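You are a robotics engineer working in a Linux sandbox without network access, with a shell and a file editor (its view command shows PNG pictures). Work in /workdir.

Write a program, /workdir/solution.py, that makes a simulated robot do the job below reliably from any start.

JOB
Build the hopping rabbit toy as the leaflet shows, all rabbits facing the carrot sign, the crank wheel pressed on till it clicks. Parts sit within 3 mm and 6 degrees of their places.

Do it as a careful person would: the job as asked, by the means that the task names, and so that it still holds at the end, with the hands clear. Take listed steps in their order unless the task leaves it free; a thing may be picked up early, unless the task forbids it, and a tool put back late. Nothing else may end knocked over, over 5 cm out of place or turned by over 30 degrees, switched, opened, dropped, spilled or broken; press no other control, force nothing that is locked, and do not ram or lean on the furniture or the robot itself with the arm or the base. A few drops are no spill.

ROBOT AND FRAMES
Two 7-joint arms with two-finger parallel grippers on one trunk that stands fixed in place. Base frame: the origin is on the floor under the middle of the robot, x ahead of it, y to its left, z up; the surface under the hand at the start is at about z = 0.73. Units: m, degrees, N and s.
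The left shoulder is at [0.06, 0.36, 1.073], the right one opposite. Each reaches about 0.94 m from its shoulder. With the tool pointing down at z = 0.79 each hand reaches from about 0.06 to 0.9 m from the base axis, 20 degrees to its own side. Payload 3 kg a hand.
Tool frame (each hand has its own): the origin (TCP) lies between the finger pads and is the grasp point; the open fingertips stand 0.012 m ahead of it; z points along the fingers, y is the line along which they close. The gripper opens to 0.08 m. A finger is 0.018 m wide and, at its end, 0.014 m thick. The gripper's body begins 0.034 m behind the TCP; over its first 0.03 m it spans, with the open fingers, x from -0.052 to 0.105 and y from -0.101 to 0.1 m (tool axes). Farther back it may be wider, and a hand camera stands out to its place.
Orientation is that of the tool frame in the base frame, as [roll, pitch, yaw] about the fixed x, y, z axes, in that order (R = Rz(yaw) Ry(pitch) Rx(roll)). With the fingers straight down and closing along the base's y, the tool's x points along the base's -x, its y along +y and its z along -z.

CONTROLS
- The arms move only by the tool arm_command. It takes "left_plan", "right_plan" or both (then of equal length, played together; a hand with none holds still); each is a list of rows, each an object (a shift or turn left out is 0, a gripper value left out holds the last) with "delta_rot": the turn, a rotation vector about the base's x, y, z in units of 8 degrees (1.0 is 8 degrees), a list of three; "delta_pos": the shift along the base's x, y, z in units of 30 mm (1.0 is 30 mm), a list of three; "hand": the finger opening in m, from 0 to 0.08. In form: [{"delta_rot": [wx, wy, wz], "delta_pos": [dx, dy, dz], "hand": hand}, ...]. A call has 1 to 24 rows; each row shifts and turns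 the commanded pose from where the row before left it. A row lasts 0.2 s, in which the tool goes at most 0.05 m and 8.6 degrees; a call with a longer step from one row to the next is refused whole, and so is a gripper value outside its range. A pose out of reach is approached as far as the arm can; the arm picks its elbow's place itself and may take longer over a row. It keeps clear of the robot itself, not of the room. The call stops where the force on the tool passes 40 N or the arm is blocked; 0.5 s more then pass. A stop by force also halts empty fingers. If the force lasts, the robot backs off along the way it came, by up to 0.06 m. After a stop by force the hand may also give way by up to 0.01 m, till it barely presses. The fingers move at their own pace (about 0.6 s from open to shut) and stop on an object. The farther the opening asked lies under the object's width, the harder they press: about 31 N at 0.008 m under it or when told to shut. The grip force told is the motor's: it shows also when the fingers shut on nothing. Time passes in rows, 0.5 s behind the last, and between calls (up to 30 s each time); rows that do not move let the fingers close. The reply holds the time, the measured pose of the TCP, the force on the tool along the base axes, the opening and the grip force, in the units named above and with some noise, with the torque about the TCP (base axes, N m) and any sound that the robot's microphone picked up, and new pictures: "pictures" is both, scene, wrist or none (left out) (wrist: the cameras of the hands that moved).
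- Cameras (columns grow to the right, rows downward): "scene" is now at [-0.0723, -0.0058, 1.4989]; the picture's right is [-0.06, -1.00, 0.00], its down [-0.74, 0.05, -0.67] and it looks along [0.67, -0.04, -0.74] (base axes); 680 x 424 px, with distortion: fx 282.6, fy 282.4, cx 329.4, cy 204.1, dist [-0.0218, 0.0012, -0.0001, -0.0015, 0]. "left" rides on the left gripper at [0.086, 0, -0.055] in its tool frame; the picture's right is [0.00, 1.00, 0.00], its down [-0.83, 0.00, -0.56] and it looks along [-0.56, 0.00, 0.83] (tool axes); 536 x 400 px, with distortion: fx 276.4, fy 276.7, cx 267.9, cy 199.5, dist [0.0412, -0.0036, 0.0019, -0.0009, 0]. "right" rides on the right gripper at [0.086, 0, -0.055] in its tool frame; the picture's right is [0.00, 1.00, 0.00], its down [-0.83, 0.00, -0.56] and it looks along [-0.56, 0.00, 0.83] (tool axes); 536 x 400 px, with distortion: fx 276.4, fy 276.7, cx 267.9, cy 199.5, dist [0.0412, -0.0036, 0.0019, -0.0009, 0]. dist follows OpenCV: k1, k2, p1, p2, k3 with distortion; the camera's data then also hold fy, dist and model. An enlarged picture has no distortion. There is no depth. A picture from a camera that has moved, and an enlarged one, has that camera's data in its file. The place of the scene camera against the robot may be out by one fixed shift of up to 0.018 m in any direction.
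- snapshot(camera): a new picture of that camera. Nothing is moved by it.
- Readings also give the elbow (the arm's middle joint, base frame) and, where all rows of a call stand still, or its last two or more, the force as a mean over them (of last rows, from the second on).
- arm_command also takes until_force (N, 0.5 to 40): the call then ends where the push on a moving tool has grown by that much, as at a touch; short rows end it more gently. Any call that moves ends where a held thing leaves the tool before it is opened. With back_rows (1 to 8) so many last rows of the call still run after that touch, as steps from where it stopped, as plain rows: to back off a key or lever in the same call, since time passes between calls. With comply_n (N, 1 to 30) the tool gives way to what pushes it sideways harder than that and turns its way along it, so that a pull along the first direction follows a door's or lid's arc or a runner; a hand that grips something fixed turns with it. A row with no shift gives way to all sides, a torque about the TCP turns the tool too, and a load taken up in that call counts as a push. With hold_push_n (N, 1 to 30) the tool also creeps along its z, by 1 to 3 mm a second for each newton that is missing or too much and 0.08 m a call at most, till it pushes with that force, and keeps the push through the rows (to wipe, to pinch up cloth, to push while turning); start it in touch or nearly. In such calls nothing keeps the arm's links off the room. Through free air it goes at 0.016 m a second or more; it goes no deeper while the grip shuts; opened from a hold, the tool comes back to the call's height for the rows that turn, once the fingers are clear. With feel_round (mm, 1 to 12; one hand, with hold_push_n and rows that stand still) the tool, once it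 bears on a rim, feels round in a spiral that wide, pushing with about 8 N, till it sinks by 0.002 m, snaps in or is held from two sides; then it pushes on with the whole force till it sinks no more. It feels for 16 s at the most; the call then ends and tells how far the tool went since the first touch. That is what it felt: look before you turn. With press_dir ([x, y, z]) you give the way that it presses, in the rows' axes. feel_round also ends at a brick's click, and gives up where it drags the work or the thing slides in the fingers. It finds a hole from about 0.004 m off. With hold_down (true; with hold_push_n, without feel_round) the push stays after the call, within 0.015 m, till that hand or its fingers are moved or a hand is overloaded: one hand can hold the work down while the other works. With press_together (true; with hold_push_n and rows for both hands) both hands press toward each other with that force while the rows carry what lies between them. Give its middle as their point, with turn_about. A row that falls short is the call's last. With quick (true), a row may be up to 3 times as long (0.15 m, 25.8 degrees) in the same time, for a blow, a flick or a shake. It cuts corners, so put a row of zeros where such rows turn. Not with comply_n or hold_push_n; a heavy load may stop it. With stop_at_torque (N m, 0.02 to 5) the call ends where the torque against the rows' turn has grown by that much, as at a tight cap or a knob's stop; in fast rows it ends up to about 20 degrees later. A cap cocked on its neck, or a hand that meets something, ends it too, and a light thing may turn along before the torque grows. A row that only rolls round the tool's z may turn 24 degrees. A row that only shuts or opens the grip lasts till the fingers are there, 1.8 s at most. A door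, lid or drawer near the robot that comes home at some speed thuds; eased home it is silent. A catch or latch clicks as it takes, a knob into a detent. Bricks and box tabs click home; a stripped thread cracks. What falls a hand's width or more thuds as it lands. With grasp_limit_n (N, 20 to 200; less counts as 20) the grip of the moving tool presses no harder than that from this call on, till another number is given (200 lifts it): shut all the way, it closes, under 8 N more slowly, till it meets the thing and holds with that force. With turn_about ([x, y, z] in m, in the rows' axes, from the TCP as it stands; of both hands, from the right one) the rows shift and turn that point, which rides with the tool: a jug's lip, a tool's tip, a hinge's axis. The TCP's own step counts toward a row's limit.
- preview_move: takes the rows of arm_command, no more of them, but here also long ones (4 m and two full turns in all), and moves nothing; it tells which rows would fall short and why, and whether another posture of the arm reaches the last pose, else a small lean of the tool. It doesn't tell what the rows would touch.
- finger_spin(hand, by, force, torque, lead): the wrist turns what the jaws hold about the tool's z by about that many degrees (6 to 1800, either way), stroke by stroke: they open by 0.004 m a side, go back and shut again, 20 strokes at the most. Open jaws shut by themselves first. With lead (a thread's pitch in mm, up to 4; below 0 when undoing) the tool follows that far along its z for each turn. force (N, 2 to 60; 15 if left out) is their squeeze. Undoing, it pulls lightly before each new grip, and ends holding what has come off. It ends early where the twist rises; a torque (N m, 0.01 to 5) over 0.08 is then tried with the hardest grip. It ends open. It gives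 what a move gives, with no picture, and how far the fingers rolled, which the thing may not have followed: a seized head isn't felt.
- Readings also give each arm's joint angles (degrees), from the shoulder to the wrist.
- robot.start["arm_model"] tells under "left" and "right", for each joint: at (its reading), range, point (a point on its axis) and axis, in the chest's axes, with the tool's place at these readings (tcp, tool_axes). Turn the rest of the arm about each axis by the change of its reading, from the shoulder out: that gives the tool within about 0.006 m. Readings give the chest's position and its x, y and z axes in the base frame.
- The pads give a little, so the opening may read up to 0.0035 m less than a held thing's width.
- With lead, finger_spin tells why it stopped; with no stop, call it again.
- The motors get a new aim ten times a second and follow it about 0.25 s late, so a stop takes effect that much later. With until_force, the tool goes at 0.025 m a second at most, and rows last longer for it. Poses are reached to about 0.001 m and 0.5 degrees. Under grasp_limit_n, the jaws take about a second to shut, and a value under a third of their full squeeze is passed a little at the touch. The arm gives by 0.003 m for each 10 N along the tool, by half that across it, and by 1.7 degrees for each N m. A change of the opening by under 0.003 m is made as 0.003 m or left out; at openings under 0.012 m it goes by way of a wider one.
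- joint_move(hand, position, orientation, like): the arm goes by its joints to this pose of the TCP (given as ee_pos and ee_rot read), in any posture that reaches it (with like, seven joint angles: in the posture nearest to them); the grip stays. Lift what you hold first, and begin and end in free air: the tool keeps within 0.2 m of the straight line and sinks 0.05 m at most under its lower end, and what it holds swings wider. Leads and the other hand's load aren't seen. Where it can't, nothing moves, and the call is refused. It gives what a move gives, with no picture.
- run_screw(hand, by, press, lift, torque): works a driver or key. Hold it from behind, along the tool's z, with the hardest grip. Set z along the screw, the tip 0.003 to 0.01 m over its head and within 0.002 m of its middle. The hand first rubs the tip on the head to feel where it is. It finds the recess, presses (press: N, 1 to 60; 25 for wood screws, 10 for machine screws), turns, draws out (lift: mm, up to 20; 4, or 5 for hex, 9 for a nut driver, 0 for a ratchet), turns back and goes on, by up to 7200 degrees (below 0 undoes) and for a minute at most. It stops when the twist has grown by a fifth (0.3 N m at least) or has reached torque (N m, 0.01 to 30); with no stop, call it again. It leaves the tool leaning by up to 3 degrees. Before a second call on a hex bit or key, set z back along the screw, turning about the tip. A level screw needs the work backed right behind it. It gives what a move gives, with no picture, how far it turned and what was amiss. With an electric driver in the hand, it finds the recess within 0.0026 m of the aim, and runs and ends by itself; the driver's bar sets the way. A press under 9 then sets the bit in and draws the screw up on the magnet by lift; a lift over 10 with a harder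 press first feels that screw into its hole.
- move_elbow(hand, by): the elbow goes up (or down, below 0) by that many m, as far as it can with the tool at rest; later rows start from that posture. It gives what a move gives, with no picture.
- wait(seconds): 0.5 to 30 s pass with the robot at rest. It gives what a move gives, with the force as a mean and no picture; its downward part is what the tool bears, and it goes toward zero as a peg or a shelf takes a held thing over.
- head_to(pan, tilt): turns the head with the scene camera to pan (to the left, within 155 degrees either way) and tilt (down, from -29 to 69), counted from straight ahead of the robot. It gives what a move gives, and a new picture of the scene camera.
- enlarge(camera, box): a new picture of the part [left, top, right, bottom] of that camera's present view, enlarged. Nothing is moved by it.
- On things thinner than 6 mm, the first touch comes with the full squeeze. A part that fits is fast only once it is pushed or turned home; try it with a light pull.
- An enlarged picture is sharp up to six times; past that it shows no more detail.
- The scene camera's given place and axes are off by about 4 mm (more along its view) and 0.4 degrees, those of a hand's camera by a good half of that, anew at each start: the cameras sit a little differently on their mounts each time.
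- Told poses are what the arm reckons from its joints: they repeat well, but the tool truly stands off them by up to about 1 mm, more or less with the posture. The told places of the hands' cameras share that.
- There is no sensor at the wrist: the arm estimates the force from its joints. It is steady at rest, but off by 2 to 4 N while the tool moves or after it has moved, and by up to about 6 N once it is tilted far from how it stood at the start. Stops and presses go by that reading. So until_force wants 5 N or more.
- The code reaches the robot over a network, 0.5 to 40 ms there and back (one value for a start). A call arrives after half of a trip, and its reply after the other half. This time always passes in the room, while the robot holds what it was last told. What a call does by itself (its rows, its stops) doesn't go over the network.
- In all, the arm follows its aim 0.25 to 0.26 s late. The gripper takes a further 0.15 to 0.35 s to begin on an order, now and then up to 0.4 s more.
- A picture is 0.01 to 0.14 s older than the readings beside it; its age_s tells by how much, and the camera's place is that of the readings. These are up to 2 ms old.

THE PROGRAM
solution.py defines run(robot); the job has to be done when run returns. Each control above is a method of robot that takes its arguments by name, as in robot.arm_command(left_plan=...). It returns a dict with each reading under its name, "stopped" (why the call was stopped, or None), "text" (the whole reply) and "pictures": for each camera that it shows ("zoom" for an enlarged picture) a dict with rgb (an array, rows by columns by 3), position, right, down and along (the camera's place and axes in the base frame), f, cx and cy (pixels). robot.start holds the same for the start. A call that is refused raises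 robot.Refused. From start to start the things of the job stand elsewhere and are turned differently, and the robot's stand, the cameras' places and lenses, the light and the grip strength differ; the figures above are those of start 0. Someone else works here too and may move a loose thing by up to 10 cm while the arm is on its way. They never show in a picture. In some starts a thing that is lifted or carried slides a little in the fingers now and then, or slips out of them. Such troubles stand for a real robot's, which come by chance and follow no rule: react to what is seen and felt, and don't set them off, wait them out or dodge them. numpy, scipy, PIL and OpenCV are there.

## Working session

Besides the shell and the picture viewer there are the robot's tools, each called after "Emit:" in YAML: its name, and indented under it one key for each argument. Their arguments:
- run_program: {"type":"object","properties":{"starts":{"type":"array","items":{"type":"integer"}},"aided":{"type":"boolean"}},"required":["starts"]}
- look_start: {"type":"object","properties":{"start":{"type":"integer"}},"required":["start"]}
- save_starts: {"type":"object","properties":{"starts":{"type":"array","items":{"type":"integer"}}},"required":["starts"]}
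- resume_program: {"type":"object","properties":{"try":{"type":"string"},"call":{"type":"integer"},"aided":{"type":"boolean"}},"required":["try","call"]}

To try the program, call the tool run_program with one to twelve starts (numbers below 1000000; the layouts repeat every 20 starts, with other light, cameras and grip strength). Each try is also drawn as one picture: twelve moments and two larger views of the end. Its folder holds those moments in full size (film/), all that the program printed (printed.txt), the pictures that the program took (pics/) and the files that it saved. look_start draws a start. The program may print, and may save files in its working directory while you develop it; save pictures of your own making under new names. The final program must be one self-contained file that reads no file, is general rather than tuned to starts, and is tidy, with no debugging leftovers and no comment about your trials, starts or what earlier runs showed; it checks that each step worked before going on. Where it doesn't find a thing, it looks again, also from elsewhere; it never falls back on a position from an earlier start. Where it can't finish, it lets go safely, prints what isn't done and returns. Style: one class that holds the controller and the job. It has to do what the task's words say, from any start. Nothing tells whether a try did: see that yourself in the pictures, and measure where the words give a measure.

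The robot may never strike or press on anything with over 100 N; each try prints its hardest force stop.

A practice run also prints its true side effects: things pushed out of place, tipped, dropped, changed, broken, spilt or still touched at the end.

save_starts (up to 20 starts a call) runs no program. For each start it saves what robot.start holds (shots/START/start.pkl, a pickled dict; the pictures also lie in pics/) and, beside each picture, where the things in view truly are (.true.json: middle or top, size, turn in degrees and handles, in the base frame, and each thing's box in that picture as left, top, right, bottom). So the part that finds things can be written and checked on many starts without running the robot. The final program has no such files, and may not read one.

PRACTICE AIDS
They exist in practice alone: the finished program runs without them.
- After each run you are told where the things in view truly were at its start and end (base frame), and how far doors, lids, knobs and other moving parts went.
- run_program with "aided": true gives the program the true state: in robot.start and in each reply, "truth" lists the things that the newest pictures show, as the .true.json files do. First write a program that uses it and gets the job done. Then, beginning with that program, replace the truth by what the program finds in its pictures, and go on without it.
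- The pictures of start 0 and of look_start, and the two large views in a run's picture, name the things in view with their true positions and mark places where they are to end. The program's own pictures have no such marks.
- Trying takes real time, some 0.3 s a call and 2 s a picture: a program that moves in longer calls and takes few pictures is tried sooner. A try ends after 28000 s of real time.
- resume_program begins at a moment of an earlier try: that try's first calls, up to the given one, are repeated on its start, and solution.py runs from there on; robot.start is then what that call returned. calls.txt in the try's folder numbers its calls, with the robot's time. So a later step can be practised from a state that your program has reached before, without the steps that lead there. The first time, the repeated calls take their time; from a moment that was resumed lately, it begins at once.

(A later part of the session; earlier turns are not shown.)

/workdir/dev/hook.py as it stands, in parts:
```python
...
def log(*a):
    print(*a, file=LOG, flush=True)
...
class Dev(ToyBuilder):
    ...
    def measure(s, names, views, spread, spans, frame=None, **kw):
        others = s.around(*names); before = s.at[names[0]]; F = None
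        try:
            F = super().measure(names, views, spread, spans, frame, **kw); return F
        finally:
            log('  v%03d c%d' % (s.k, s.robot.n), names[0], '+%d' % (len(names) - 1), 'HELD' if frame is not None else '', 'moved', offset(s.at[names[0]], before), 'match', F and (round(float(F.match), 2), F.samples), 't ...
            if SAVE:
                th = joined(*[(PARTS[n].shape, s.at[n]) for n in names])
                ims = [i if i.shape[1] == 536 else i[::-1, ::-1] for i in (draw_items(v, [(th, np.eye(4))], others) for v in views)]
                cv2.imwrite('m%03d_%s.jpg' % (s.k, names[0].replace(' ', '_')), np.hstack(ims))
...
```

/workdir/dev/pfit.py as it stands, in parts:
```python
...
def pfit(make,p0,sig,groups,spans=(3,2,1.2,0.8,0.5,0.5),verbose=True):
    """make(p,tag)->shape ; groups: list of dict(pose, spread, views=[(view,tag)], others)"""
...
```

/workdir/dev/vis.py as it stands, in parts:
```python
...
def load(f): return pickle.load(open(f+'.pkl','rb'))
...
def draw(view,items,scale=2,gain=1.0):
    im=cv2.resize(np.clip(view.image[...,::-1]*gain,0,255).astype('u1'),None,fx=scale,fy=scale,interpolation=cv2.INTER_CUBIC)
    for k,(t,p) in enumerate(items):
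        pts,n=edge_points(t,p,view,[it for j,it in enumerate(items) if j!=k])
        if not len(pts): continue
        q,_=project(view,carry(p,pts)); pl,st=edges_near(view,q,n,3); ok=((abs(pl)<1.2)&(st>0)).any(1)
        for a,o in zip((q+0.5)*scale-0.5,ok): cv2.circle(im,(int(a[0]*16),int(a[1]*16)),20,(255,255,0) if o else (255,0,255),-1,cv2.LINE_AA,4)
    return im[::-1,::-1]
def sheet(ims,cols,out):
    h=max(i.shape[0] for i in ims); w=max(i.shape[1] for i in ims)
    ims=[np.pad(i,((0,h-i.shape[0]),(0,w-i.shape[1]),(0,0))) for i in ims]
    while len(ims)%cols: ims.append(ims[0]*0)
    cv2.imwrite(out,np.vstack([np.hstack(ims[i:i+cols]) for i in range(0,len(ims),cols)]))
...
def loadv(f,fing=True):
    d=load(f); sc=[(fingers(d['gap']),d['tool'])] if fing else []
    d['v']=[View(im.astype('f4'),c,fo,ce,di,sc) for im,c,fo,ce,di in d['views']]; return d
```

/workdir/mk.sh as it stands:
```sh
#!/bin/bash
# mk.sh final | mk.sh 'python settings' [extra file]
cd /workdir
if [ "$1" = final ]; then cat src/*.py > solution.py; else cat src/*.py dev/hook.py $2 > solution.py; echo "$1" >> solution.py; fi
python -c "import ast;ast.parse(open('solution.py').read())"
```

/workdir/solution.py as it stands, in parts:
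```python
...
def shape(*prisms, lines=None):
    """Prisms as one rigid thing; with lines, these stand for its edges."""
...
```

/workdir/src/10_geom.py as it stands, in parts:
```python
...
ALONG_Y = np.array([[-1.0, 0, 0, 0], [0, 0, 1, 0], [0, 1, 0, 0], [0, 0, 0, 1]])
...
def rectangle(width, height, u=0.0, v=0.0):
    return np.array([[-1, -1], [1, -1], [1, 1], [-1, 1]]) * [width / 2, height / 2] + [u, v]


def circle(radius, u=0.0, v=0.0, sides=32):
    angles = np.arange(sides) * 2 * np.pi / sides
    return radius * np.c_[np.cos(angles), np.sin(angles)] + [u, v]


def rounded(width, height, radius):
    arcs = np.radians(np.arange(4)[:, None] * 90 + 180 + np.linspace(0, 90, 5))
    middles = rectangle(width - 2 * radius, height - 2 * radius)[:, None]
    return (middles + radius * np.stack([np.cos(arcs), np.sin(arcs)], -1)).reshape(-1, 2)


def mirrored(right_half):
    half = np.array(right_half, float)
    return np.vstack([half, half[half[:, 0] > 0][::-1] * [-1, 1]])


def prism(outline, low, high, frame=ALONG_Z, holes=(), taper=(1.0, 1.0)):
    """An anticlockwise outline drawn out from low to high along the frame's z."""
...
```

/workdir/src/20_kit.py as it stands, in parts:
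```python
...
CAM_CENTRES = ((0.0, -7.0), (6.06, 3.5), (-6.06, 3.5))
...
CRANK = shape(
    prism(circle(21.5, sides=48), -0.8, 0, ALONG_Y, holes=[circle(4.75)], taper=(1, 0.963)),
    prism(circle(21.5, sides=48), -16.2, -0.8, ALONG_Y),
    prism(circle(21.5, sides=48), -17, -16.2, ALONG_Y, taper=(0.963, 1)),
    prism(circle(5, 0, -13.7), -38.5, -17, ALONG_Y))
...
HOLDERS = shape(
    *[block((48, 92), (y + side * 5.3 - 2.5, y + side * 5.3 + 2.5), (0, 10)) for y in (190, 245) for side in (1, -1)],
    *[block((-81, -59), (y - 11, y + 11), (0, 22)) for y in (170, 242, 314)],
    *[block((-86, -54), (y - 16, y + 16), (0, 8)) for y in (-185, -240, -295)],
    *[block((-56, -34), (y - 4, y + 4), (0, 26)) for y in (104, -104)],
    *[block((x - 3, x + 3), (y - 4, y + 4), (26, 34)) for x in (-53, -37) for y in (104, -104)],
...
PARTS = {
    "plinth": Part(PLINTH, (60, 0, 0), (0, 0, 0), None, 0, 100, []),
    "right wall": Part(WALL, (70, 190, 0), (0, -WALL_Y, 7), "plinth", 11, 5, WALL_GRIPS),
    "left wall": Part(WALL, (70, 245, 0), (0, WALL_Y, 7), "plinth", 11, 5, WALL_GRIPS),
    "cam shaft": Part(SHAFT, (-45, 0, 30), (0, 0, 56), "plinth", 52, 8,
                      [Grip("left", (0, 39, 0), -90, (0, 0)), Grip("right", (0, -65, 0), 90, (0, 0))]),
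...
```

```bash
cd /workdir && python - <<'E'
s=open('dev/hook.py').read()
s=s.replace("ims = [i if i.shape[1] == 536 else i[::-1, ::-1] for i in","ims = [np.pad(i, ((0, max(0, 400 - i.shape[0])), (0, max(0, 536 - i.shape[1])), (0, 0)))[:400, :536] if i.shape[1] < 600 else i[::-1, ::-1] for i in")
open('dev/hook.py','w').write(s)
E
cat > dev/smoke.py <<'E'
# smoke test: runs solution.py against a stub robot (no physics, stale pictures); catches python errors only
import pickle,sys,os,numpy as np,copy
from scipy.spatial.transform import Rotation as R
os.makedirs('/tmp/smoke',exist_ok=True); os.chdir('/tmp/smoke')
G={'__name__':'sol'}; exec(compile(open('/workdir/solution.py').read(),'solution.py','exec'),G)
class Robot:
    class Refused(Exception): pass
    def __init__(s,n):
        s.start=pickle.load(open('/workdir/shots/%d/start.pkl'%n,'rb')); s.now={k:copy.copy(v) for k,v in s.start.items()}; s.now.update(stopped=None,text='',heard='snap'); s.now.pop('truth',0); s.t=0
    def arm_command(s,left_plan=(),right_plan=(),**o):
        assert 0<max(len(left_plan),len(right_plan))<=24
        s.now=dict(s.now); s.now['clock']+=0.2*max(len(left_plan),len(right_plan))+.5
        for h,plan in (('left',left_plan),('right',right_plan)):
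            for r in plan:
                p=np.array(r.get('delta_pos',[0,0,0]))*.03; w=np.array(r.get('delta_rot',[0,0,0]))*8
                assert np.linalg.norm(p)<=.05 and np.linalg.norm(w)<=8.6
                s.now[h+'_ee_pos']=list(np.add(s.now[h+'_ee_pos'],p)); s.now[h+'_ee_rot']=list((R.from_rotvec(w,degrees=True)*R.from_euler('xyz',s.now[h+'_ee_rot'],degrees=True)).as_euler('xyz',degrees=True))
                if 'hand' in r:
                    assert 0<=r['hand']<=.08
                    f=sys._getframe(); w=0
                    while f:
                        if f.f_code.co_name=='pick': w=G['PARTS'][f.f_locals['name']].width/1000
                        f=f.f_back
                    s.now[h+'_finger_gap']=max(r['hand'],w)
        return s.now
    def wait(s,**k): return s.now
    def snapshot(s,camera): return dict(text='',pictures={camera:s.start['pictures'][camera]})
    def head_to(s,**k): return dict(s.now,pictures={'scene':s.start['pictures']['scene']})
    def enlarge(s,camera,box): return dict(text='',pictures={'zoom':s.start['pictures'][camera]})
real=G['fit']; calls=[0]
def fit(thing,guess,views,*a,**k):
    calls[0]+=1; f=real(thing,guess,views,*a,**k)
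    return f if calls[0]==1 else G['Fit'](guess,0.95,200)
G['fit']=fit; rs=G['search']
G['search']=lambda thing,guesses,*a,**k:(rs(thing,guesses,*a,**k),[guesses[len(guesses)//2]])[1]
G['RESUME']=None
G['run'](Robot(int(sys.argv[1]) if len(sys.argv)>1 else 0))
if os.path.exists('log.txt'): os.system('grep -A25 Traceback log.txt | tail -8')
E
./mk.sh ""; time python dev/smoke.py 0; grep grip /tmp/smoke/log.txt
```

```text
built 13 calls 273 clock 290.9999999999999
 grip right wall left lean 10 0
 grip left wall left lean 0 0
 grip cam shaft left lean 0 0
 grip crank wheel right lean 15 0
 grip deck left lean 0 0
 grip left guide right lean 0 0
 grip middle guide right lean 0 0
 grip right guide right lean 0 0
 grip yellow rabbit left lean 15 0
 grip pink rabbit left lean 15 0
 grip white rabbit left lean 15 0
 grip carrot sign right lean 30 0
real	0m9.762s
user	0m11.706s
sys	0m0.339s
```

Emit:
run_program:
  starts: [0,3]
  aided: true

```text
start 0: the program ran to its end; ended at 107 s after 96 calls; force stops 0; side effects: hop shaft is still touched; hop crank is still touched; picture: runs/021_start0/film.png
truly, at the start (base frame, m): end wall middle [0.685, 0.14, 0.804], turned -90.0 degrees; end wall middle [0.685, 0.195, 0.804], turned -90.0 degrees; cam shaft middle [0.57, -0.057, 0.779], turned -146.0 degrees; grass deck middle [0.493, -0.05, 0.765], turned -90.0 degrees; guide block middle [0.545, -0.235, 0.763], turned -90.0 degrees; white hopping rabbit middle [0.545, 0.12, 0.807], turned -90.0 degrees; guide block middle [0.545, -0.29, 0.763], turned -90.0 degrees; pink hopping rabbit middle [0.545, 0.192, 0.807], turned -90.0 degrees; guide block middle [0.545, -0.345, 0.763], turned -90.0 degrees; yellow hopping rabbit middle [0.545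, 0.264, 0.807], turned -90.0 degrees; carrot sign middle [0.685, -0.34, 0.787], turned -90.0 degrees; crank wheel middle [0.685, -0.259, 0.772], turned 163.0 degrees; toy plinth middle [0.675, -0.05, 0.759], turned -90.0 degrees; cam toy board middle [0.615, -0.05, 0.757], turned -90.0 degrees; cam toy leaflet middle [0.932, -0.078, 0.863], turned -78.0 degrees
truly, at the end (base frame, m): end wall middle [0.675, -0.152, 0.811], turned -90.0 degrees; end wall middle [0.675, 0.049, 0.811], turned -90.0 degrees; cam shaft middle [0.675, -0.056, 0.804], turned -90.0 degrees; grass deck middle [0.493, -0.05, 0.765], turned -90.0 degrees; guide block middle [0.545, -0.235, 0.763], turned -90.0 degrees; white hopping rabbit middle [0.545, 0.12, 0.807], turned -90.0 degrees; guide block middle [0.545, -0.29, 0.763], turned -90.0 degrees; pink hopping rabbit middle [0.545, 0.192, 0.807], turned -90.0 degrees; guide block middle [0.545, -0.345, 0.763], turned -90.0 degrees; yellow hopping rabbit middle [0.545, 0.264, 0.807], turned -90.0 degrees; carrot sign middle [0.685, -0.34, 0.787], turned -90.0 degrees; crank wheel middle [0.675, -0.219, 0.805], turned -157.0 degrees; toy plinth middle [0.675, -0.05, 0.759], turned -90.0 degrees; cam toy board middle [0.615, -0.05, 0.757], turned -90.0 degrees; cam toy leaflet middle [0.932, -0.078, 0.863], turned -78.0 degrees
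ENDED Setback('the plinth is not where it should be')
built 4 calls 96 clock 106.6

start 3: the program ran to its end; ended at 150 s after 124 calls; force stops 0; side effects: hop deck is still touched; picture: runs/021_start3/film.png
truly, at the start (base frame, m): end wall middle [0.585, 0.09, 0.804], turned -90.0 degrees; end wall middle [0.585, 0.145, 0.804], turned -90.0 degrees; cam shaft middle [0.47, -0.107, 0.779], turned -146.0 degrees; grass deck middle [0.393, -0.1, 0.765], turned -90.0 degrees; guide block middle [0.445, -0.285, 0.763], turned -90.0 degrees; white hopping rabbit middle [0.445, 0.07, 0.807], turned -90.0 degrees; guide block middle [0.445, -0.34, 0.763], turned -90.0 degrees; pink hopping rabbit middle [0.445, 0.142, 0.807], turned -90.0 degrees; guide block middle [0.445, -0.395, 0.763], turned -90.0 degrees; yellow hopping rabbit middle [0.445, 0.214, 0.807], turned -90.0 degrees; carrot sign middle [0.585, -0.39, 0.787], turned -90.0 degrees; crank wheel middle [0.585, -0.309, 0.772], turned 163.0 degrees; toy plinth middle [0.575, -0.1, 0.759], turned -90.0 degrees; cam toy board middle [0.515, -0.1, 0.757], turned -90.0 degrees; cam toy leaflet middle [0.817, -0.119, 0.863], turned -96.0 degrees
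truly, at the end (base frame, m): end wall middle [0.575, -0.199, 0.811], turned -90.0 degrees; end wall middle [0.575, 0.001, 0.811], turned -90.0 degrees; cam shaft middle [0.575, -0.106, 0.804], turned 163.0 degrees; grass deck middle [0.574, -0.101, 0.877], turned -89.0 degrees; guide block middle [0.445, -0.285, 0.763], turned -90.0 degrees; white hopping rabbit middle [0.445, 0.071, 0.807], turned -90.0 degrees; guide block middle [0.445, -0.34, 0.763], turned -90.0 degrees; pink hopping rabbit middle [0.445, 0.143, 0.807], turned -90.0 degrees; guide block middle [0.445, -0.395, 0.763], turned -90.0 degrees; yellow hopping rabbit middle [0.445, 0.215, 0.807], turned -90.0 degrees; carrot sign middle [0.585, -0.39, 0.787], turned -90.0 degrees; crank wheel middle [0.575, -0.231, 0.806], turned 1.0 degrees; toy plinth middle [0.575, -0.1, 0.759], turned -90.0 degrees; cam toy board middle [0.515, -0.1, 0.757], turned -90.0 degrees; cam toy leaflet middle [0.817, -0.119, 0.863], turned -96.0 degrees
ENDED Setback('the right wall is not where it should be')
built 5 calls 124 clock 149.5
```

```bash
cd /workdir; dev/lg 021_start0 170 | sed -n '/== crank/,$p'; echo; dev/lg 021_start3 170 | sed -n '/== crank/,$p' | tail -n +10; ls runs/021_start3/m03* runs/021_start0/m02*
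```

```text
== crank wheel call 74 t 73
 grip crank wheel right lean 15 0
 move c75 t78 l err [-0.5 -0.1 0.] F [0.1, -1.7, -1.3] gap 23.4 
 move c76 t83 r err [-0.2 -0.2 -0.1] F [-1.4, -0.5, -1.8] gap 65.1 
 v020 c78 crank wheel +0 moved [1.17 1.59 1.74 0.4 0.02 -0.09] match (0.81, 588) true [-0.7 2.1 1.1]
 move c79 t85 r err [-0.2 0.6 -0.5] F [-0.8, 0.6, -0.5] gap 65.1 
 v021 c81 crank wheel +0 moved [0.12 0.38 -0.44 -0.16 -0. 0.02] match (0.91, 654) true [-0.5 2.5 0.7]
 move c83 t89 r err [-0.1 0. 0.8] F [-0.2, 1.0, -2.8] gap 43.0 seat [8.44 -75.85 -4.49 0.27 0.17 -0.47]
 move c84 t91 r err [0.2 0.1 -0.4] F [0.2, 0.1, -2.0] gap 43.0 seat [0.21 -54.92 -0.42 -0.23 0.17 0.03]
 move c85 t96 l err [-0.3 0.6 -0.3] F [1.3, -1.0, -1.2] gap 14.7 
 v022 c86 plinth +3 moved [0.34 0.23 -0.18 -0.01 0.03 0.05] match (0.86, 572) true [0.2 1.5 -0.4]
 move c87 t99 l err [-0.6 -0.4 0.1] F [2.2, -2.0, -1.0] gap 14.7 
 v023 c89 crank wheel +0 HELD moved [-0.01 -0.19 0.15 0.16 -0.03 0.07] match (0.94, 375) true [-0.4 2.6 0.9]
 v023 c89 plinth +3 moved [-0.61 -0.48 0.36 0.29 0.28 -0.15] match (0.7, 527) true [-0.4 1. -0.1]
 move c90 t101 r err [0.7 -0.1 0.4] F [0.4, 1.2, -1.7] gap 43.0 seat [0.61 -19.1 0.41 0.14 -0.17 0.2]
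 v024 c92 crank wheel +0 HELD moved [-0.01 0.01 -0.09 0.17 -0.04 0.09] match (0.83, 288) true [-0. 2.9 0.6]
 v024 c92 cam shaft +0 moved [-0.07 0.9 -0.01 -0. 0.01 0.04] match (0.92, 223) true [-0.1 1.2 -0.1]
 move c93 t104 r err [0.5 -3.7 -0.5] F [0.2, -6.1, -3.2] gap 43.0 seat [0.46 -8.68 -0.2 -0.18 -0.21 0.05]
 move c94 t107 r err [-0.3 3.4 0.5] F [0.0, 2.5, -2.7] gap 43.0 seat [-0.24 -36.58 0.45 -0.18 0.28 -0.22]
 v025 c96 crank wheel +0 HELD moved [-0. -0.06 0.02 -0.1 -0.01 -0.07] match (0.94, 440) true [-0. 2.3 0.9]
 v025 c96 plinth +3 moved [0. 0. 0. 0. 0. 0.] match None true [-0.4 1. -0.1]
<run_path>.Setback: the plinth is not where it should be


 move c82 t94 l err [0.8 -0.1 0.3] F [0.1, 1.3, -1.1] gap 14.5 
 v022 c83 plinth +3 moved [0.16 0.36 -0.22 0.05 0.24 0.] match (0.82, 596) true [0.4 0.5 -0.1]
 move c84 t96 l err [-0.4 -0.5 -0.5] F [-0.5, 1.1, -1.2] gap 14.5 
 v023 c86 crank wheel +0 HELD moved [-0.15 0.4 -0.57 0.13 -0.07 -0.01] match (0.96, 374) true [0.3 2.2 1.4]
 v023 c86 plinth +3 moved [-0.49 0.23 -0.19 0.37 0.03 -0.06] match (0.84, 470) true [-0.1 0.6 -0.3]
 move c87 t99 r err [0. -0. 0.7] F [-0.6, -1.8, -0.2] gap 42.9 seat [0.02 -19.02 0.68 -0.11 -0.08 -0.07]
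 v024 c89 crank wheel +0 HELD moved [-0.03 0.71 0.39 0.75 -0.01 -0.01] match (0.83, 375) true [0.1 2.7 1.2]
 v024 c89 cam shaft +0 moved [-0.39 -0.05 0.06 -0.01 0.02 0.01] match (0.92, 201) true [0.2 0.2 -0.3]
 move c90 t102 r err [0.9 -3.1 0.4] F [0.9, -9.4, -0.6] gap 42.9 seat [0.94 -8.15 0.75 0.15 -0.11 -0.29]
 move c91 t104 r err [-0.3 3.3 -0.2] F [0.4, 0.2, -0.2] gap 42.9 seat [-0.35 -36.74 -0.22 -0.25 -0.02 0.44]
 v025 c93 crank wheel +0 HELD moved [0.02 -0.69 -0.45 -0.55 -0.01 0.] match (0.95, 457) true [-0.3 2.6 1.]
 v025 c93 plinth +3 moved [0.19 0.54 1.71 0.93 0.06 0.06] match (0.74, 716) true [0.1 1. 1.4]
 move c94 t106 r err [-0.6 -0.3 -0.5] F [1.1, -0.8, -0.3] gap 42.9 seat [-0.64 -19.32 -0.4 0.27 0.2 -0.05]
 v026 c96 crank wheel +0 HELD moved [-0.02 0.72 0.49 0.6 -0.01 0.02] match (0.8, 369) true [-0.4 3. 1.5]
 v026 c96 cam shaft +0 moved [-0.49 1. 0.07 -0.03 -0. -0.04] match (0.91, 213) true [-1. 0.9 1.4]
 move c97 t109 r err [0.2 -0.2 0.4] F [-0.2, -1.6, 1.7] gap 42.9 seat [0.19 -5.24 1.76 0.19 0.18 0.01]
 move c98 t110 r err [0.2 -1.2 0.4] F [1.0, -3.3, 2.4] gap 42.9 seat [0.21 -1.24 1.8 0.19 0.18 0.01]
 move c100 t114 r err [0.1 0. -0.3] F [-1.2, 1.5, 0.4] gap 59.8 
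 move c102 t117 r err [0. -0.9 -0.3] F [-0.5, -3.3, -0.3] gap 0.0 
 squeeze 2.0 [-0.3, 7.7, -0.3] [0.6, -8.1, -0.9]
 squeeze 2.0 [-0.2, 12.0, -0.6] [-0.2, -11.7, -1.4]
 squeeze 2.0 [0.0, 15.4, -0.7] [-0.5, -15.0, 0.0]
 !! call 106 arm_command None snap []
 squeeze 2.0 [-0.1, 19.1, -0.2] [-0.2, -19.0, -1.1]
 squeeze -11.0 [0.5, 0.7, -0.6] [0.2, -0.1, 0.4]
 move c108 t127 l err [0. 0.5 0.4] F [0.3, 1.4, -0.6] gap 14.5 
 move c109 t130 r err [-0.5 -1. 0.] F [-0.1, -0.7, 0.0] gap 59.8 
 v027 c111 crank wheel +0 moved [0.01 1.77 -0.82 -1.13 0.01 0.08] match (0.81, 580) true [0.8 1.1 0.4]
== seated crank wheel [0.22 0.53 0.98 -0.94 0.2 0.1]
== deck call 111 t 130
 grip deck left lean 0 0
 move c112 t134 r err [-0.2 -0.2 -0.5] F [0.7, 0.7, -0.5] gap 59.8 
 move c113 t138 l err [0.5 -0.1 0.1] F [-0.2, 0.0, 0.0] gap 80.1 
 v028 c114 deck +0 moved [0.86 -0.3 -0.41 -0.23 -0.02 0.04] match (0.94, 267) true [0.4 0.7 0.5]
 move c115 t140 l err [0.1 0.2 -0.3] F [-0.2, 0.6, 0.5] gap 80.1 
 v029 c116 deck +0 moved [0.01 0.24 -0.41 0.02 -0.06 0.02] match (0.98, 277) true [0.4 1. 0.1]
 move c118 t144 l err [0.4 0.1 -0.2] F [0.0, 0.4, -1.2] gap 57.4 seat [-180.89 1.2 -63.04 -1.12 0.03 0.29]
 move c119 t147 l err [0. 0.2 -0.1] F [-0.7, 0.2, 0.6] gap 57.4 seat [-69.95 0.51 30.03 0.08 -0.18 -0.01]
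 v030 c121 deck +0 HELD moved [-0.12 0.1 -0.67 0.04 0.04 -0.24] match (0.98, 325) true [-0.3 0.9 0.6]
 v030 c121 plinth +4 moved [-0.64 -0.02 -0.54 -0.23 -0.1 0.8] match (0.66, 289) true [-0.6 1. 0.9]
 move c122 t150 l err [-0.1 0.2 -0.1] F [-1.5, 0.1, -0.4] gap 57.4 seat [-0.17 0.17 20.93 -1.75 -0.12 -0.14]
 v031 c123 deck +0 HELD moved [-0.04 -0.01 -0. -0.01 0.05 -0.01] match (0.98, 265) true [-0.3 0.5 -0.2]
 v032 c124 left wall +0 moved [0. -0.24 0.02 -1.23 0. 0.] match (0.78, 69) true [-2.1 0.2 2.2]
 v032 c124 right wall +0 moved [0. 0. 0. 0. 0. 0.] match None true [1. -0.8 -0.4]
<run_path>.Setback: the right wall is not where it should be

runs/021_start0/m020_crank_wheel.jpg
runs/021_start0/m021_crank_wheel.jpg
runs/021_start0/m022_plinth.jpg
runs/021_start0/m023_crank_wheel.jpg
runs/021_start0/m023_plinth.jpg
runs/021_start0/m024_cam_shaft.jpg
runs/021_start0/m024_crank_wheel.jpg
runs/021_start0/m025_crank_wheel.jpg
runs/021_start0/m025_plinth.jpg
runs/021_start3/m030_deck.jpg
runs/021_start3/m030_plinth.jpg
runs/021_start3/m031_deck.jpg
runs/021_start3/m032_left_wall.jpg
runs/021_start3/m032_right_wall.jpg
```

```bash
cd /workdir && python - <<'E'
import cv2,pickle,numpy as np
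r='runs/021_start3/'
a=cv2.imread(r+'m032_right_wall.jpg'); d=pickle.load(open(r+'v032.pkl','rb')); b=d['views'][0][0][...,::-1]; print(a.shape,b.shape,d['views'][0][2])
b=cv2.resize(b,None,fx=1.6,fy=1.6,interpolation=cv2.INTER_CUBIC)
c=cv2.imread(r+'m030_plinth.jpg'); e=cv2.imread(r+'m031_deck.jpg')
W=1608; top=np.zeros((b.shape[0],W,3),'u1'); top[:,:b.shape[1]]=b; a=a[:,80:600]; top[:a.shape[0],1088:1088+a.shape[1]]=a[:,:520]
cv2.imwrite('pics/t.png',np.vstack([top,np.hstack([c,e])[:,:W]]))
E
```

```text
(423, 680, 3) (423, 680, 3) [1839.6 1839.6]
```

View /workdir/pics/t.png

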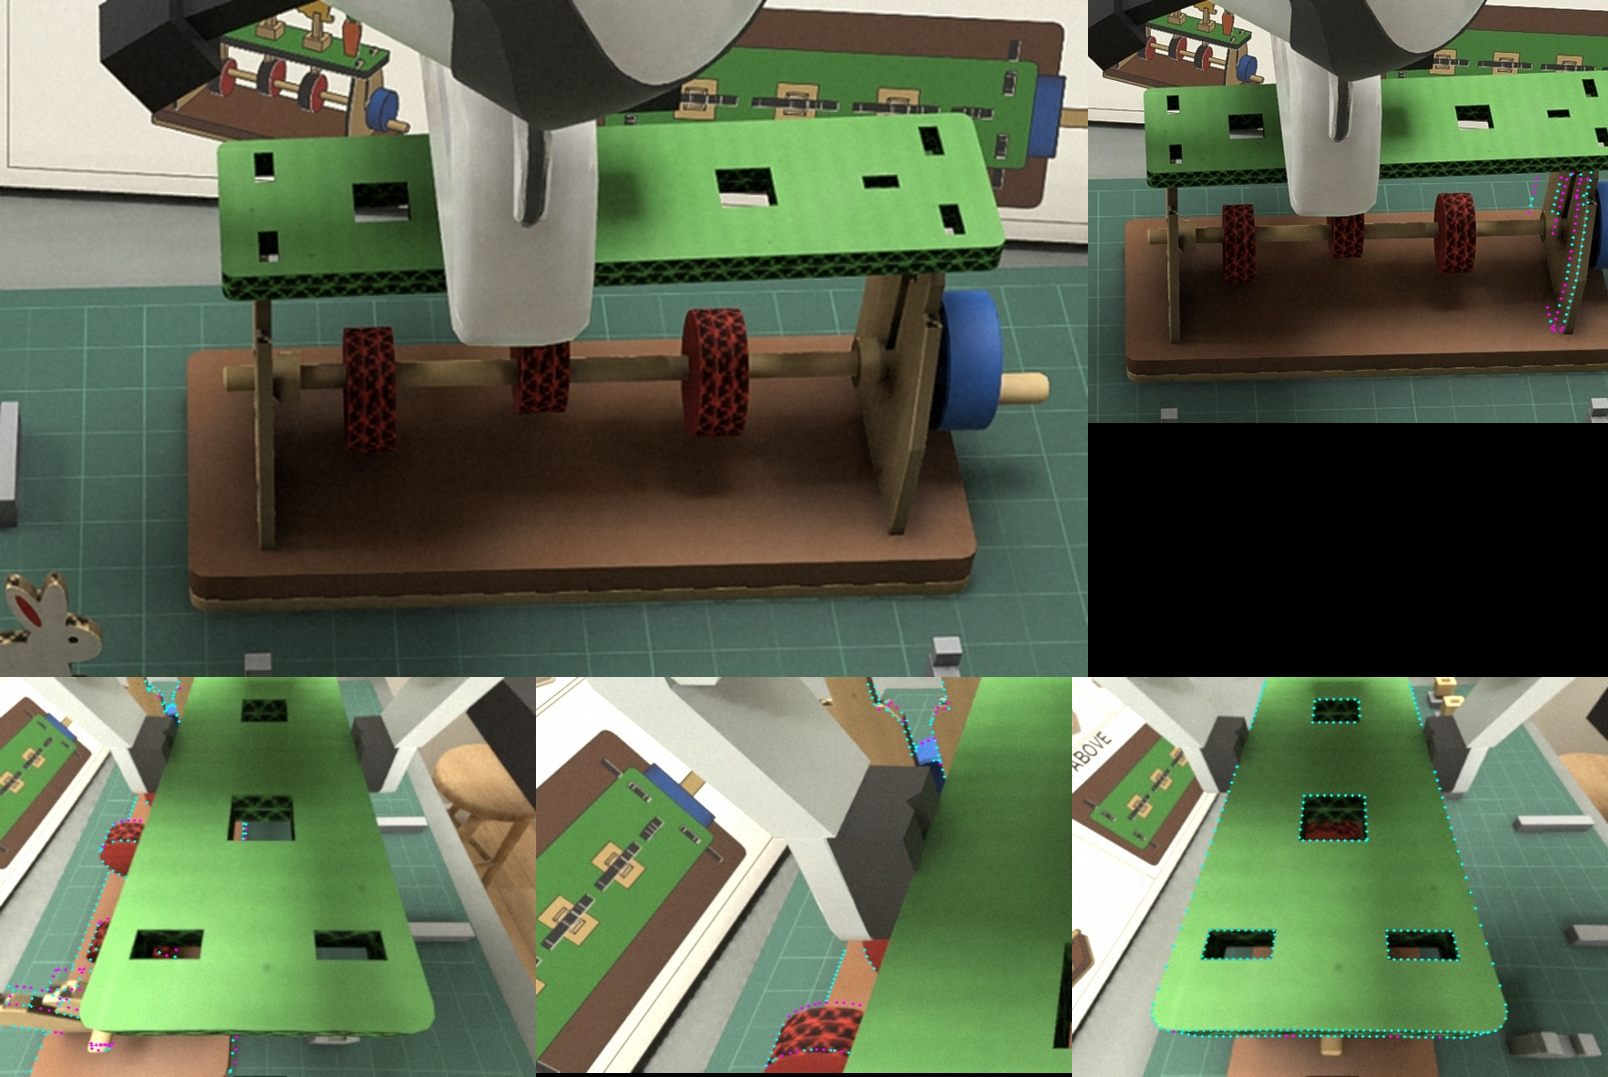

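```bash
cd /workdir && cat > dev/m4.py <<'E'
exec(open('dev/pfit.py').read())
def group(run,ks,name,spread=(2,3,2,.3,1,.3),hide=True):
    ds=[loadv('runs/%s/v%03d'%(run,k)) for k in ks]; d=ds[-1]
    return dict(pose=d['at'][name].copy(),spread=np.array(spread,float),views=[(v,0) for e in ds for v in e['v']],others=[(HOLDERS,d['mat'])]+[(PARTS[n].shape,p) for n,p in d['at'].items() if n!=name],d=d)
def crank(p,tag):
    R=p['R'];T=p['T'];c=p['c'];e=p['e']
    return shape(prism(circle(R,sides=48),-T+e,-e,ALONG_Y),prism(circle(R,sides=48),-e,0,ALONG_Y,holes=[circle(p['h'])],taper=(1,1-c/R)),prism(circle(R,sides=48),-T,-T+e,ALONG_Y,taper=(1-c/R,1)),prism(circle(5,0,-14),-38.5,-T,ALONG_Y))
def shaft(p,tag):
    r=p['r'];R=p['R'];C=p['C'];w=p['w'];e=p['e']
    return shape(prism(circle(r),p['y0'],p['y1'],ALONG_Y,taper=(p['t0']/r,1)),prism(circle(r),p['y1'],p['y2'],ALONG_Y),prism(circle(r),p['y2'],p['y3'],ALONG_Y,taper=(1,p['t1']/r)),
      prism(circle(R),p['a'],p['b'],ALONG_Y),prism(circle(R),p['b'],p['c'],ALONG_Y,taper=(1,p['t']/R)),prism(circle(R),-p['b'],-p['a'],ALONG_Y),prism(circle(R),-p['c'],-p['b'],ALONG_Y,taper=(p['t']/R,1)),
      *[prism(circle(C,-x*e/7,z*e/7),y-w,y+w,ALONG_Y) for y,(x,z) in zip((p['k0'],p['k1'],p['k2']),CAM_CENTRES)])
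if __name__=='__main__':
    G=[group(r,(20,21),'crank wheel') for r in ('015_start0','016_start0','017_start0','018_start0','021_start0','021_start3')]
    p=pfit(crank,dict(R=21.7,T=17,c=.8,e=.8,h=4.75),dict(c=.3,e=.3,h=.3),G,spans=(1.5,.8,.5,.3,.3))
    ims=[draw(v,[(crank(p,0),G[4]['pose'])],1) for v,_ in G[4]['views'][1::2]]+[draw(G[0]['views'][3][0],[(crank(p,0),G[0]['pose'])],1)]
    G=[group(r,(15,16),'cam shaft') for r in ('013_start0','021_start0','021_start3')]+[group(r,ks,'cam shaft') for r,ks in (('018_start0',(22,23)),('018_start0',(24,25)),('021_start0',(23,24)),('021_start3',(23,24)),('015_start0',(24,25)),('015_start0',(22,23)))]
    for g in G[3:]: g['views']=[(v._replace(scene=list(v.scene)+[(CRANK,g['d']['at']['crank wheel'])]),t) for v,t in g['views']]
    p=pfit(shaft,dict(r=4,R=8,C=20,w=7.5,e=7,y0=-126.5,y1=-123,y2=110.5,y3=112,t0=2.7,t1=2.7,a=88,b=94.1,c=96.4,t=6.1,k0=66,k1=12,k2=-42),dict(k0=.01,k1=.5,k2=.5),G,spans=(1.5,.8,.5,.3,.3))
    ims+=[draw(G[i]['views'][j][0],[(shaft(p,0),G[i]['pose'])]+G[i]['others'][:0],1) for i,j in ((1,0),(1,-1),(3,-1),(5,1),(5,3),(8,-1))]
    sheet(ims,3,'pics/t.png')
E
python dev/m4.py
```

```text
match 0.88 13180
{'R': (21.95, 0.0), 'T': (17.15, 0.01), 'c': (0.83, 0.0), 'e': (0.83, 0.0), 'h': (4.79, 0.01)}
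   [-0.03 -1.37 -1.87 -0.07  0.71 -0.03]
   [ 0.14 -0.98 -1.93 -0.15 -0.29  0.04]
   [ 0.13 -1.01 -1.99 -0.13 -0.16  0.03]
   [ 0.11 -0.94 -1.84 -0.16  0.18 -0.03]
   [ 0.1  -1.01 -2.08 -0.09  0.79 -0.03]
   [-0.18 -1.24 -2.67 -0.01 -0.89  0.24]
match 0.893 6770
{'r': (3.98, 0.01), 'R': (7.97, 0.01), 'C': (19.95, 0.02), 'w': (7.15, 0.02), 'e': (6.98, 0.02), 'y0': (-126.14, 0.06), 'y1': (-123.92, 0.05), 'y2': (110.94, 0.04), 'y3': (111.95, 0.04), 't0': (2.5, 0.05), 't1': (2.93, 0.02), 'a': (87.97, 0.04), 'b': (94.08, 0.04), 'c': (96.39, 0.04), 't': (5.93, 0.01), 'k0': (66.0, 0.01), 'k1': (11.76, 0.06), 'k2': (-42.2, 0.07)}
   [ 0.12  0.47  0.58  0.33  0.56 -0.07]
   [ 0.06  0.48  0.46  0.29  0.36 -0.07]
   [ 0.07  0.37  0.32  0.04 -0.01 -0.03]
   [ 0.41  0.58  0.34  0.25  0.08 -0.07]
   [-0.69 -0.01 -0.79 -0.43  0.31  0.29]
   [-0.19  0.88 -0.11 -0.13 -0.1   0.1 ]
   [-0.39 -0.05 -0.07 -0.21  0.3  -0.02]
   [-0.62  0.03  0.72  0.17 -0.39  0.34]
   [0. 0. 0. 0. 0. 0.]
```

View /workdir/pics/t.png

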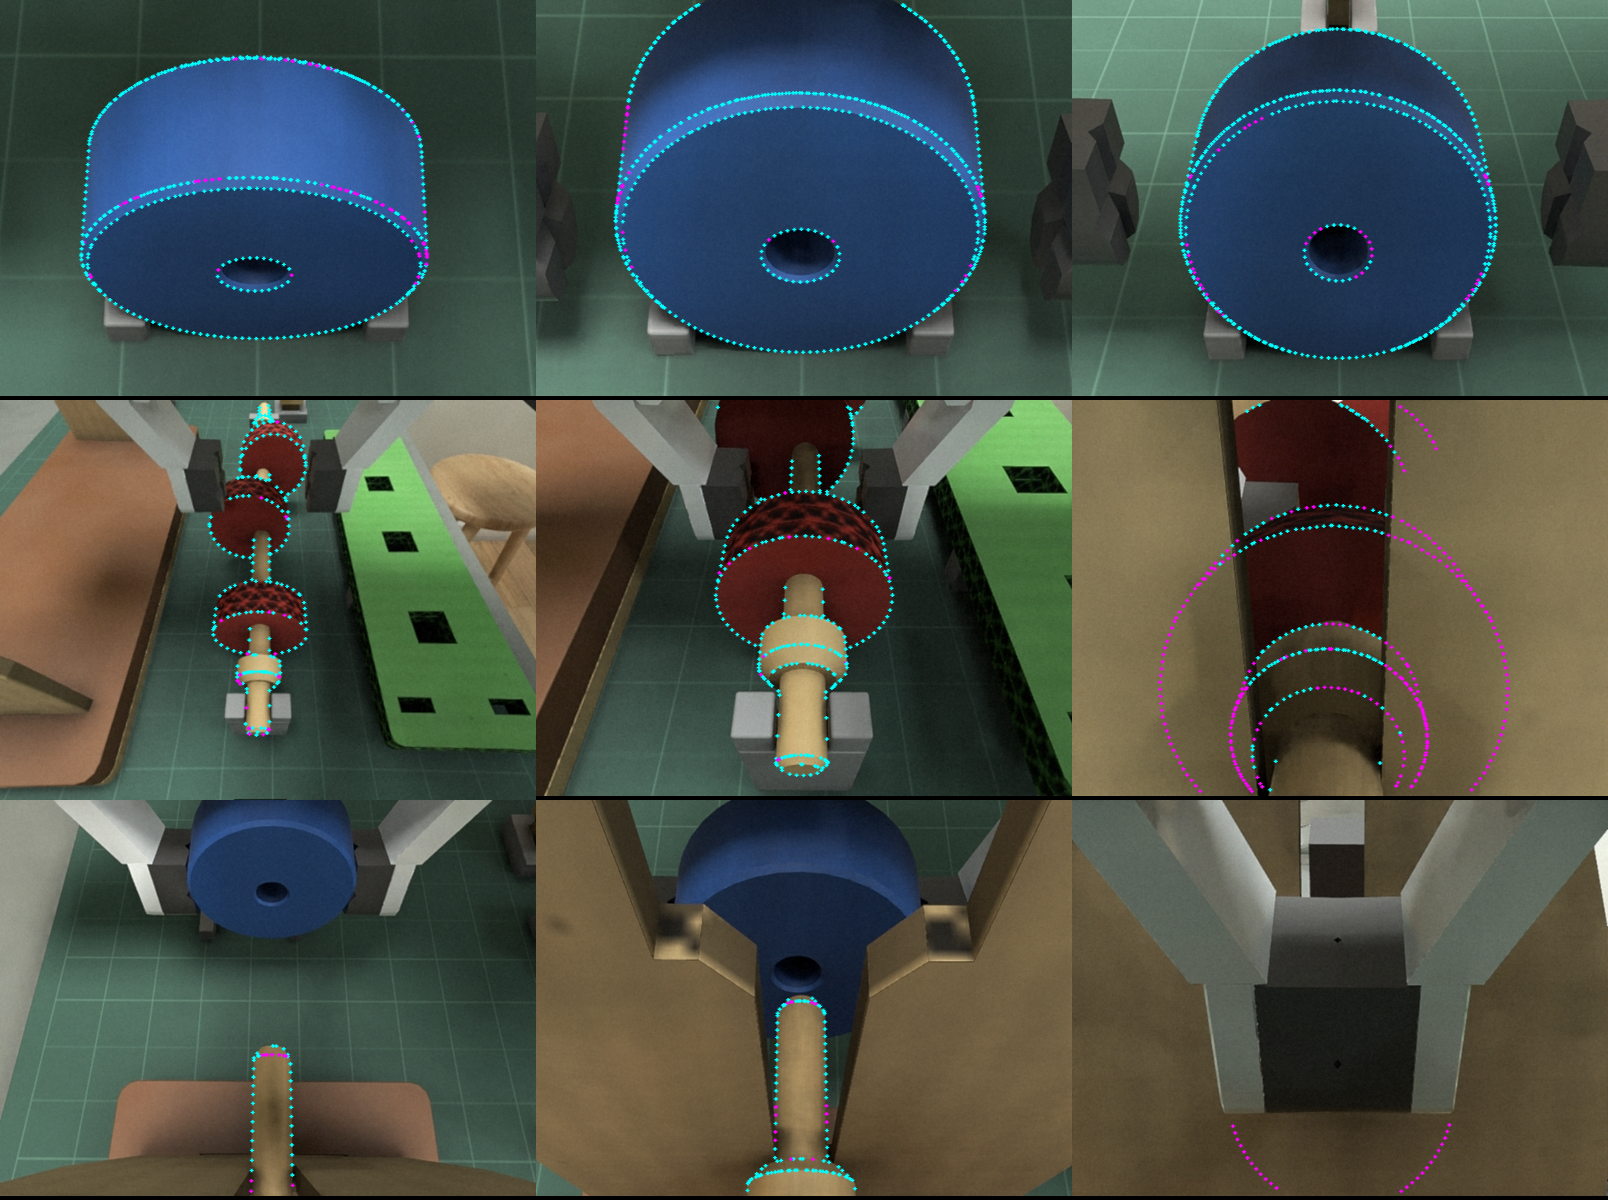

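```bash
cd /workdir && cat > dev/m5.py <<'E'
__name__='x'; exec(open('dev/m4.py').read())
def wall(p,tag):
    return shape(prism(mirrored([(p['a'],0),(p['b'],p['c']),(p['b'],p['d']),(p['w'],p['d']),(p['w'],p['e']),(p['f'],p['g']),(p['h'],p['g']),(p['h'],p['i']),(p['j'],108),(p['k'],108),(p['l'],p['i']),(p['l'],p['g']),(p['m'],p['g']),(p['n'],p['o']),(p['n'],p['q'])]),-p['t']/2,p['t']/2,ALONG_Y))
R3=('013_start0','021_start0','021_start3'); S=(2,2,2,.5,.3,.5)
G=[group(r,ks,n,S) for r in R3 for ks,n in (((5,6),'right wall'),((10,11),'left wall'),((7,),'right wall'),((12,),'left wall'),((9,),'right wall'),((14,),'left wall'),((19,),'left wall'),((19,),'right wall'))]
G+=[group(r,ks,'right wall',S) for r,ks in (('018_start0',(24,25)),('021_start0',(23,24)),('021_start3',(23,24)),('015_start0',(24,25)))]
for g in G[2:24:8]+G[3:24:8]: n,gr=g['d']['held']['left']; g['pose']=g['d']['tool']@gr; g['others']=[]
p=pfit(wall,dict(a=19.5,b=22,c=3.5,d=11,w=40,e=51,f=29,g=93,h=23,i=104.5,j=20.5,k=13.5,l=11,m=7.8,n=4.3,o=89,q=46,t=5),{},G,spans=(2,1.2,.8,.5,.4,.3))
ims=[draw(G[i]['views'][j][0],[(wall(p,0),G[i]['pose'])]+G[i]['others'],1) for i,j in ((8,1),(8,3),(10,1),(12,1),(14,0),(25,2))]
def plinth(p,tag):
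    return shape(prism(rounded(p['W'],p['L'],p['r']),0,18,holes=[rectangle(p['sx'],p['sy'],0,y) for y in (p['Y'],-p['Y'])]))
G=[group(r,ks,'plinth',(2,2,2,.3,.3,.5)) for r in R3 for ks in ((7,8),(12,13),(17,18))]
for g in G:
    d=g['d']; n,gr=d['held']['left']; g['others']=[(PARTS[m].shape,q) for m,q in d['at'].items() if m not in (n,'plinth')]
    g['views']=[(v._replace(scene=list(v.scene)+[(PARTS[n].shape,v.scene[0][1]@gr)]),t) for v,t in g['views']]
p=pfit(plinth,dict(W=100,L=250,r=6,sx=44.5,sy=5.5,Y=100),dict(L=.01),G,spans=(1.5,.8,.5,.3,.3))
ims+=[draw(G[i]['views'][j][0],[(plinth(p,0),G[i]['pose'])],1) for i,j in ((3,1),(3,3))]
def deck(p,tag):
    return shape(prism(rounded(p['W'],228,p['r']),0,10,holes=([rectangle(p['sx'],p['sy'],x,y) for x in (p['X'],-p['X']) for y in (p['Y'],-p['Y'])]+[rectangle(p['h'],p['h'],0,p['y%d'%i]) for i in range(3)]+[rectangle(5.4,10.4,0,-82)])))
G=[group('021_start3',(28,29),'deck',(2,2,2,.3,.3,.5))]
p=pfit(deck,dict(W=58,r=4,sx=12.6,sy=5.6,X=17,Y=100,h=16.4,y0=66,y1=12,y2=-42),{},G,spans=(1,.5,.3,.3))
ims+=[draw(G[0]['views'][1][0],[(deck(p,0),G[0]['pose'])],1)]
sheet(ims,3,'pics/t.png')
E
python dev/m5.py | grep -v '^   \['
```

```text
match 0.915 14973
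{'a': (19.24, 1.96), 'b': (21.61, 0.31), 'c': (3.86, 1.95), 'd': (10.63, 0.11), 'w': (40.1, 0.02), 'e': (51.09, 0.08), 'f': (29.1, 0.01), 'g': (92.99, 0.01), 'h': (23.11, 0.01), 'i': (104.5, 0.01), 'j': (20.61, 0.02), 'k': (13.54, 0.01), 'l': (11.03, 0.0), 'm': (7.92, 0.01), 'n': (4.37, 0.0), 'o': (88.97, 0.02), 'q': (45.06, 0.14), 't': (4.91, 0.0)}
match 0.99 6325
{'W': (98.39, 0.16), 'L': (250.0, 0.01), 'r': (6.1, 0.06), 'sx': (44.14, 0.42), 'sy': (5.47, 0.08), 'Y': (100.2, 0.05)}
match 0.96 944
{'W': (58.4, 0.07), 'r': (4.26, 0.08), 'sx': (12.74, 0.05), 'sy': (5.7, 0.03), 'X': (17.11, 0.03), 'Y': (99.84, 0.03), 'h': (16.25, 0.05), 'y0': (65.63, 0.07), 'y1': (11.62, 0.14), 'y2': (-42.89, 0.26)}
```

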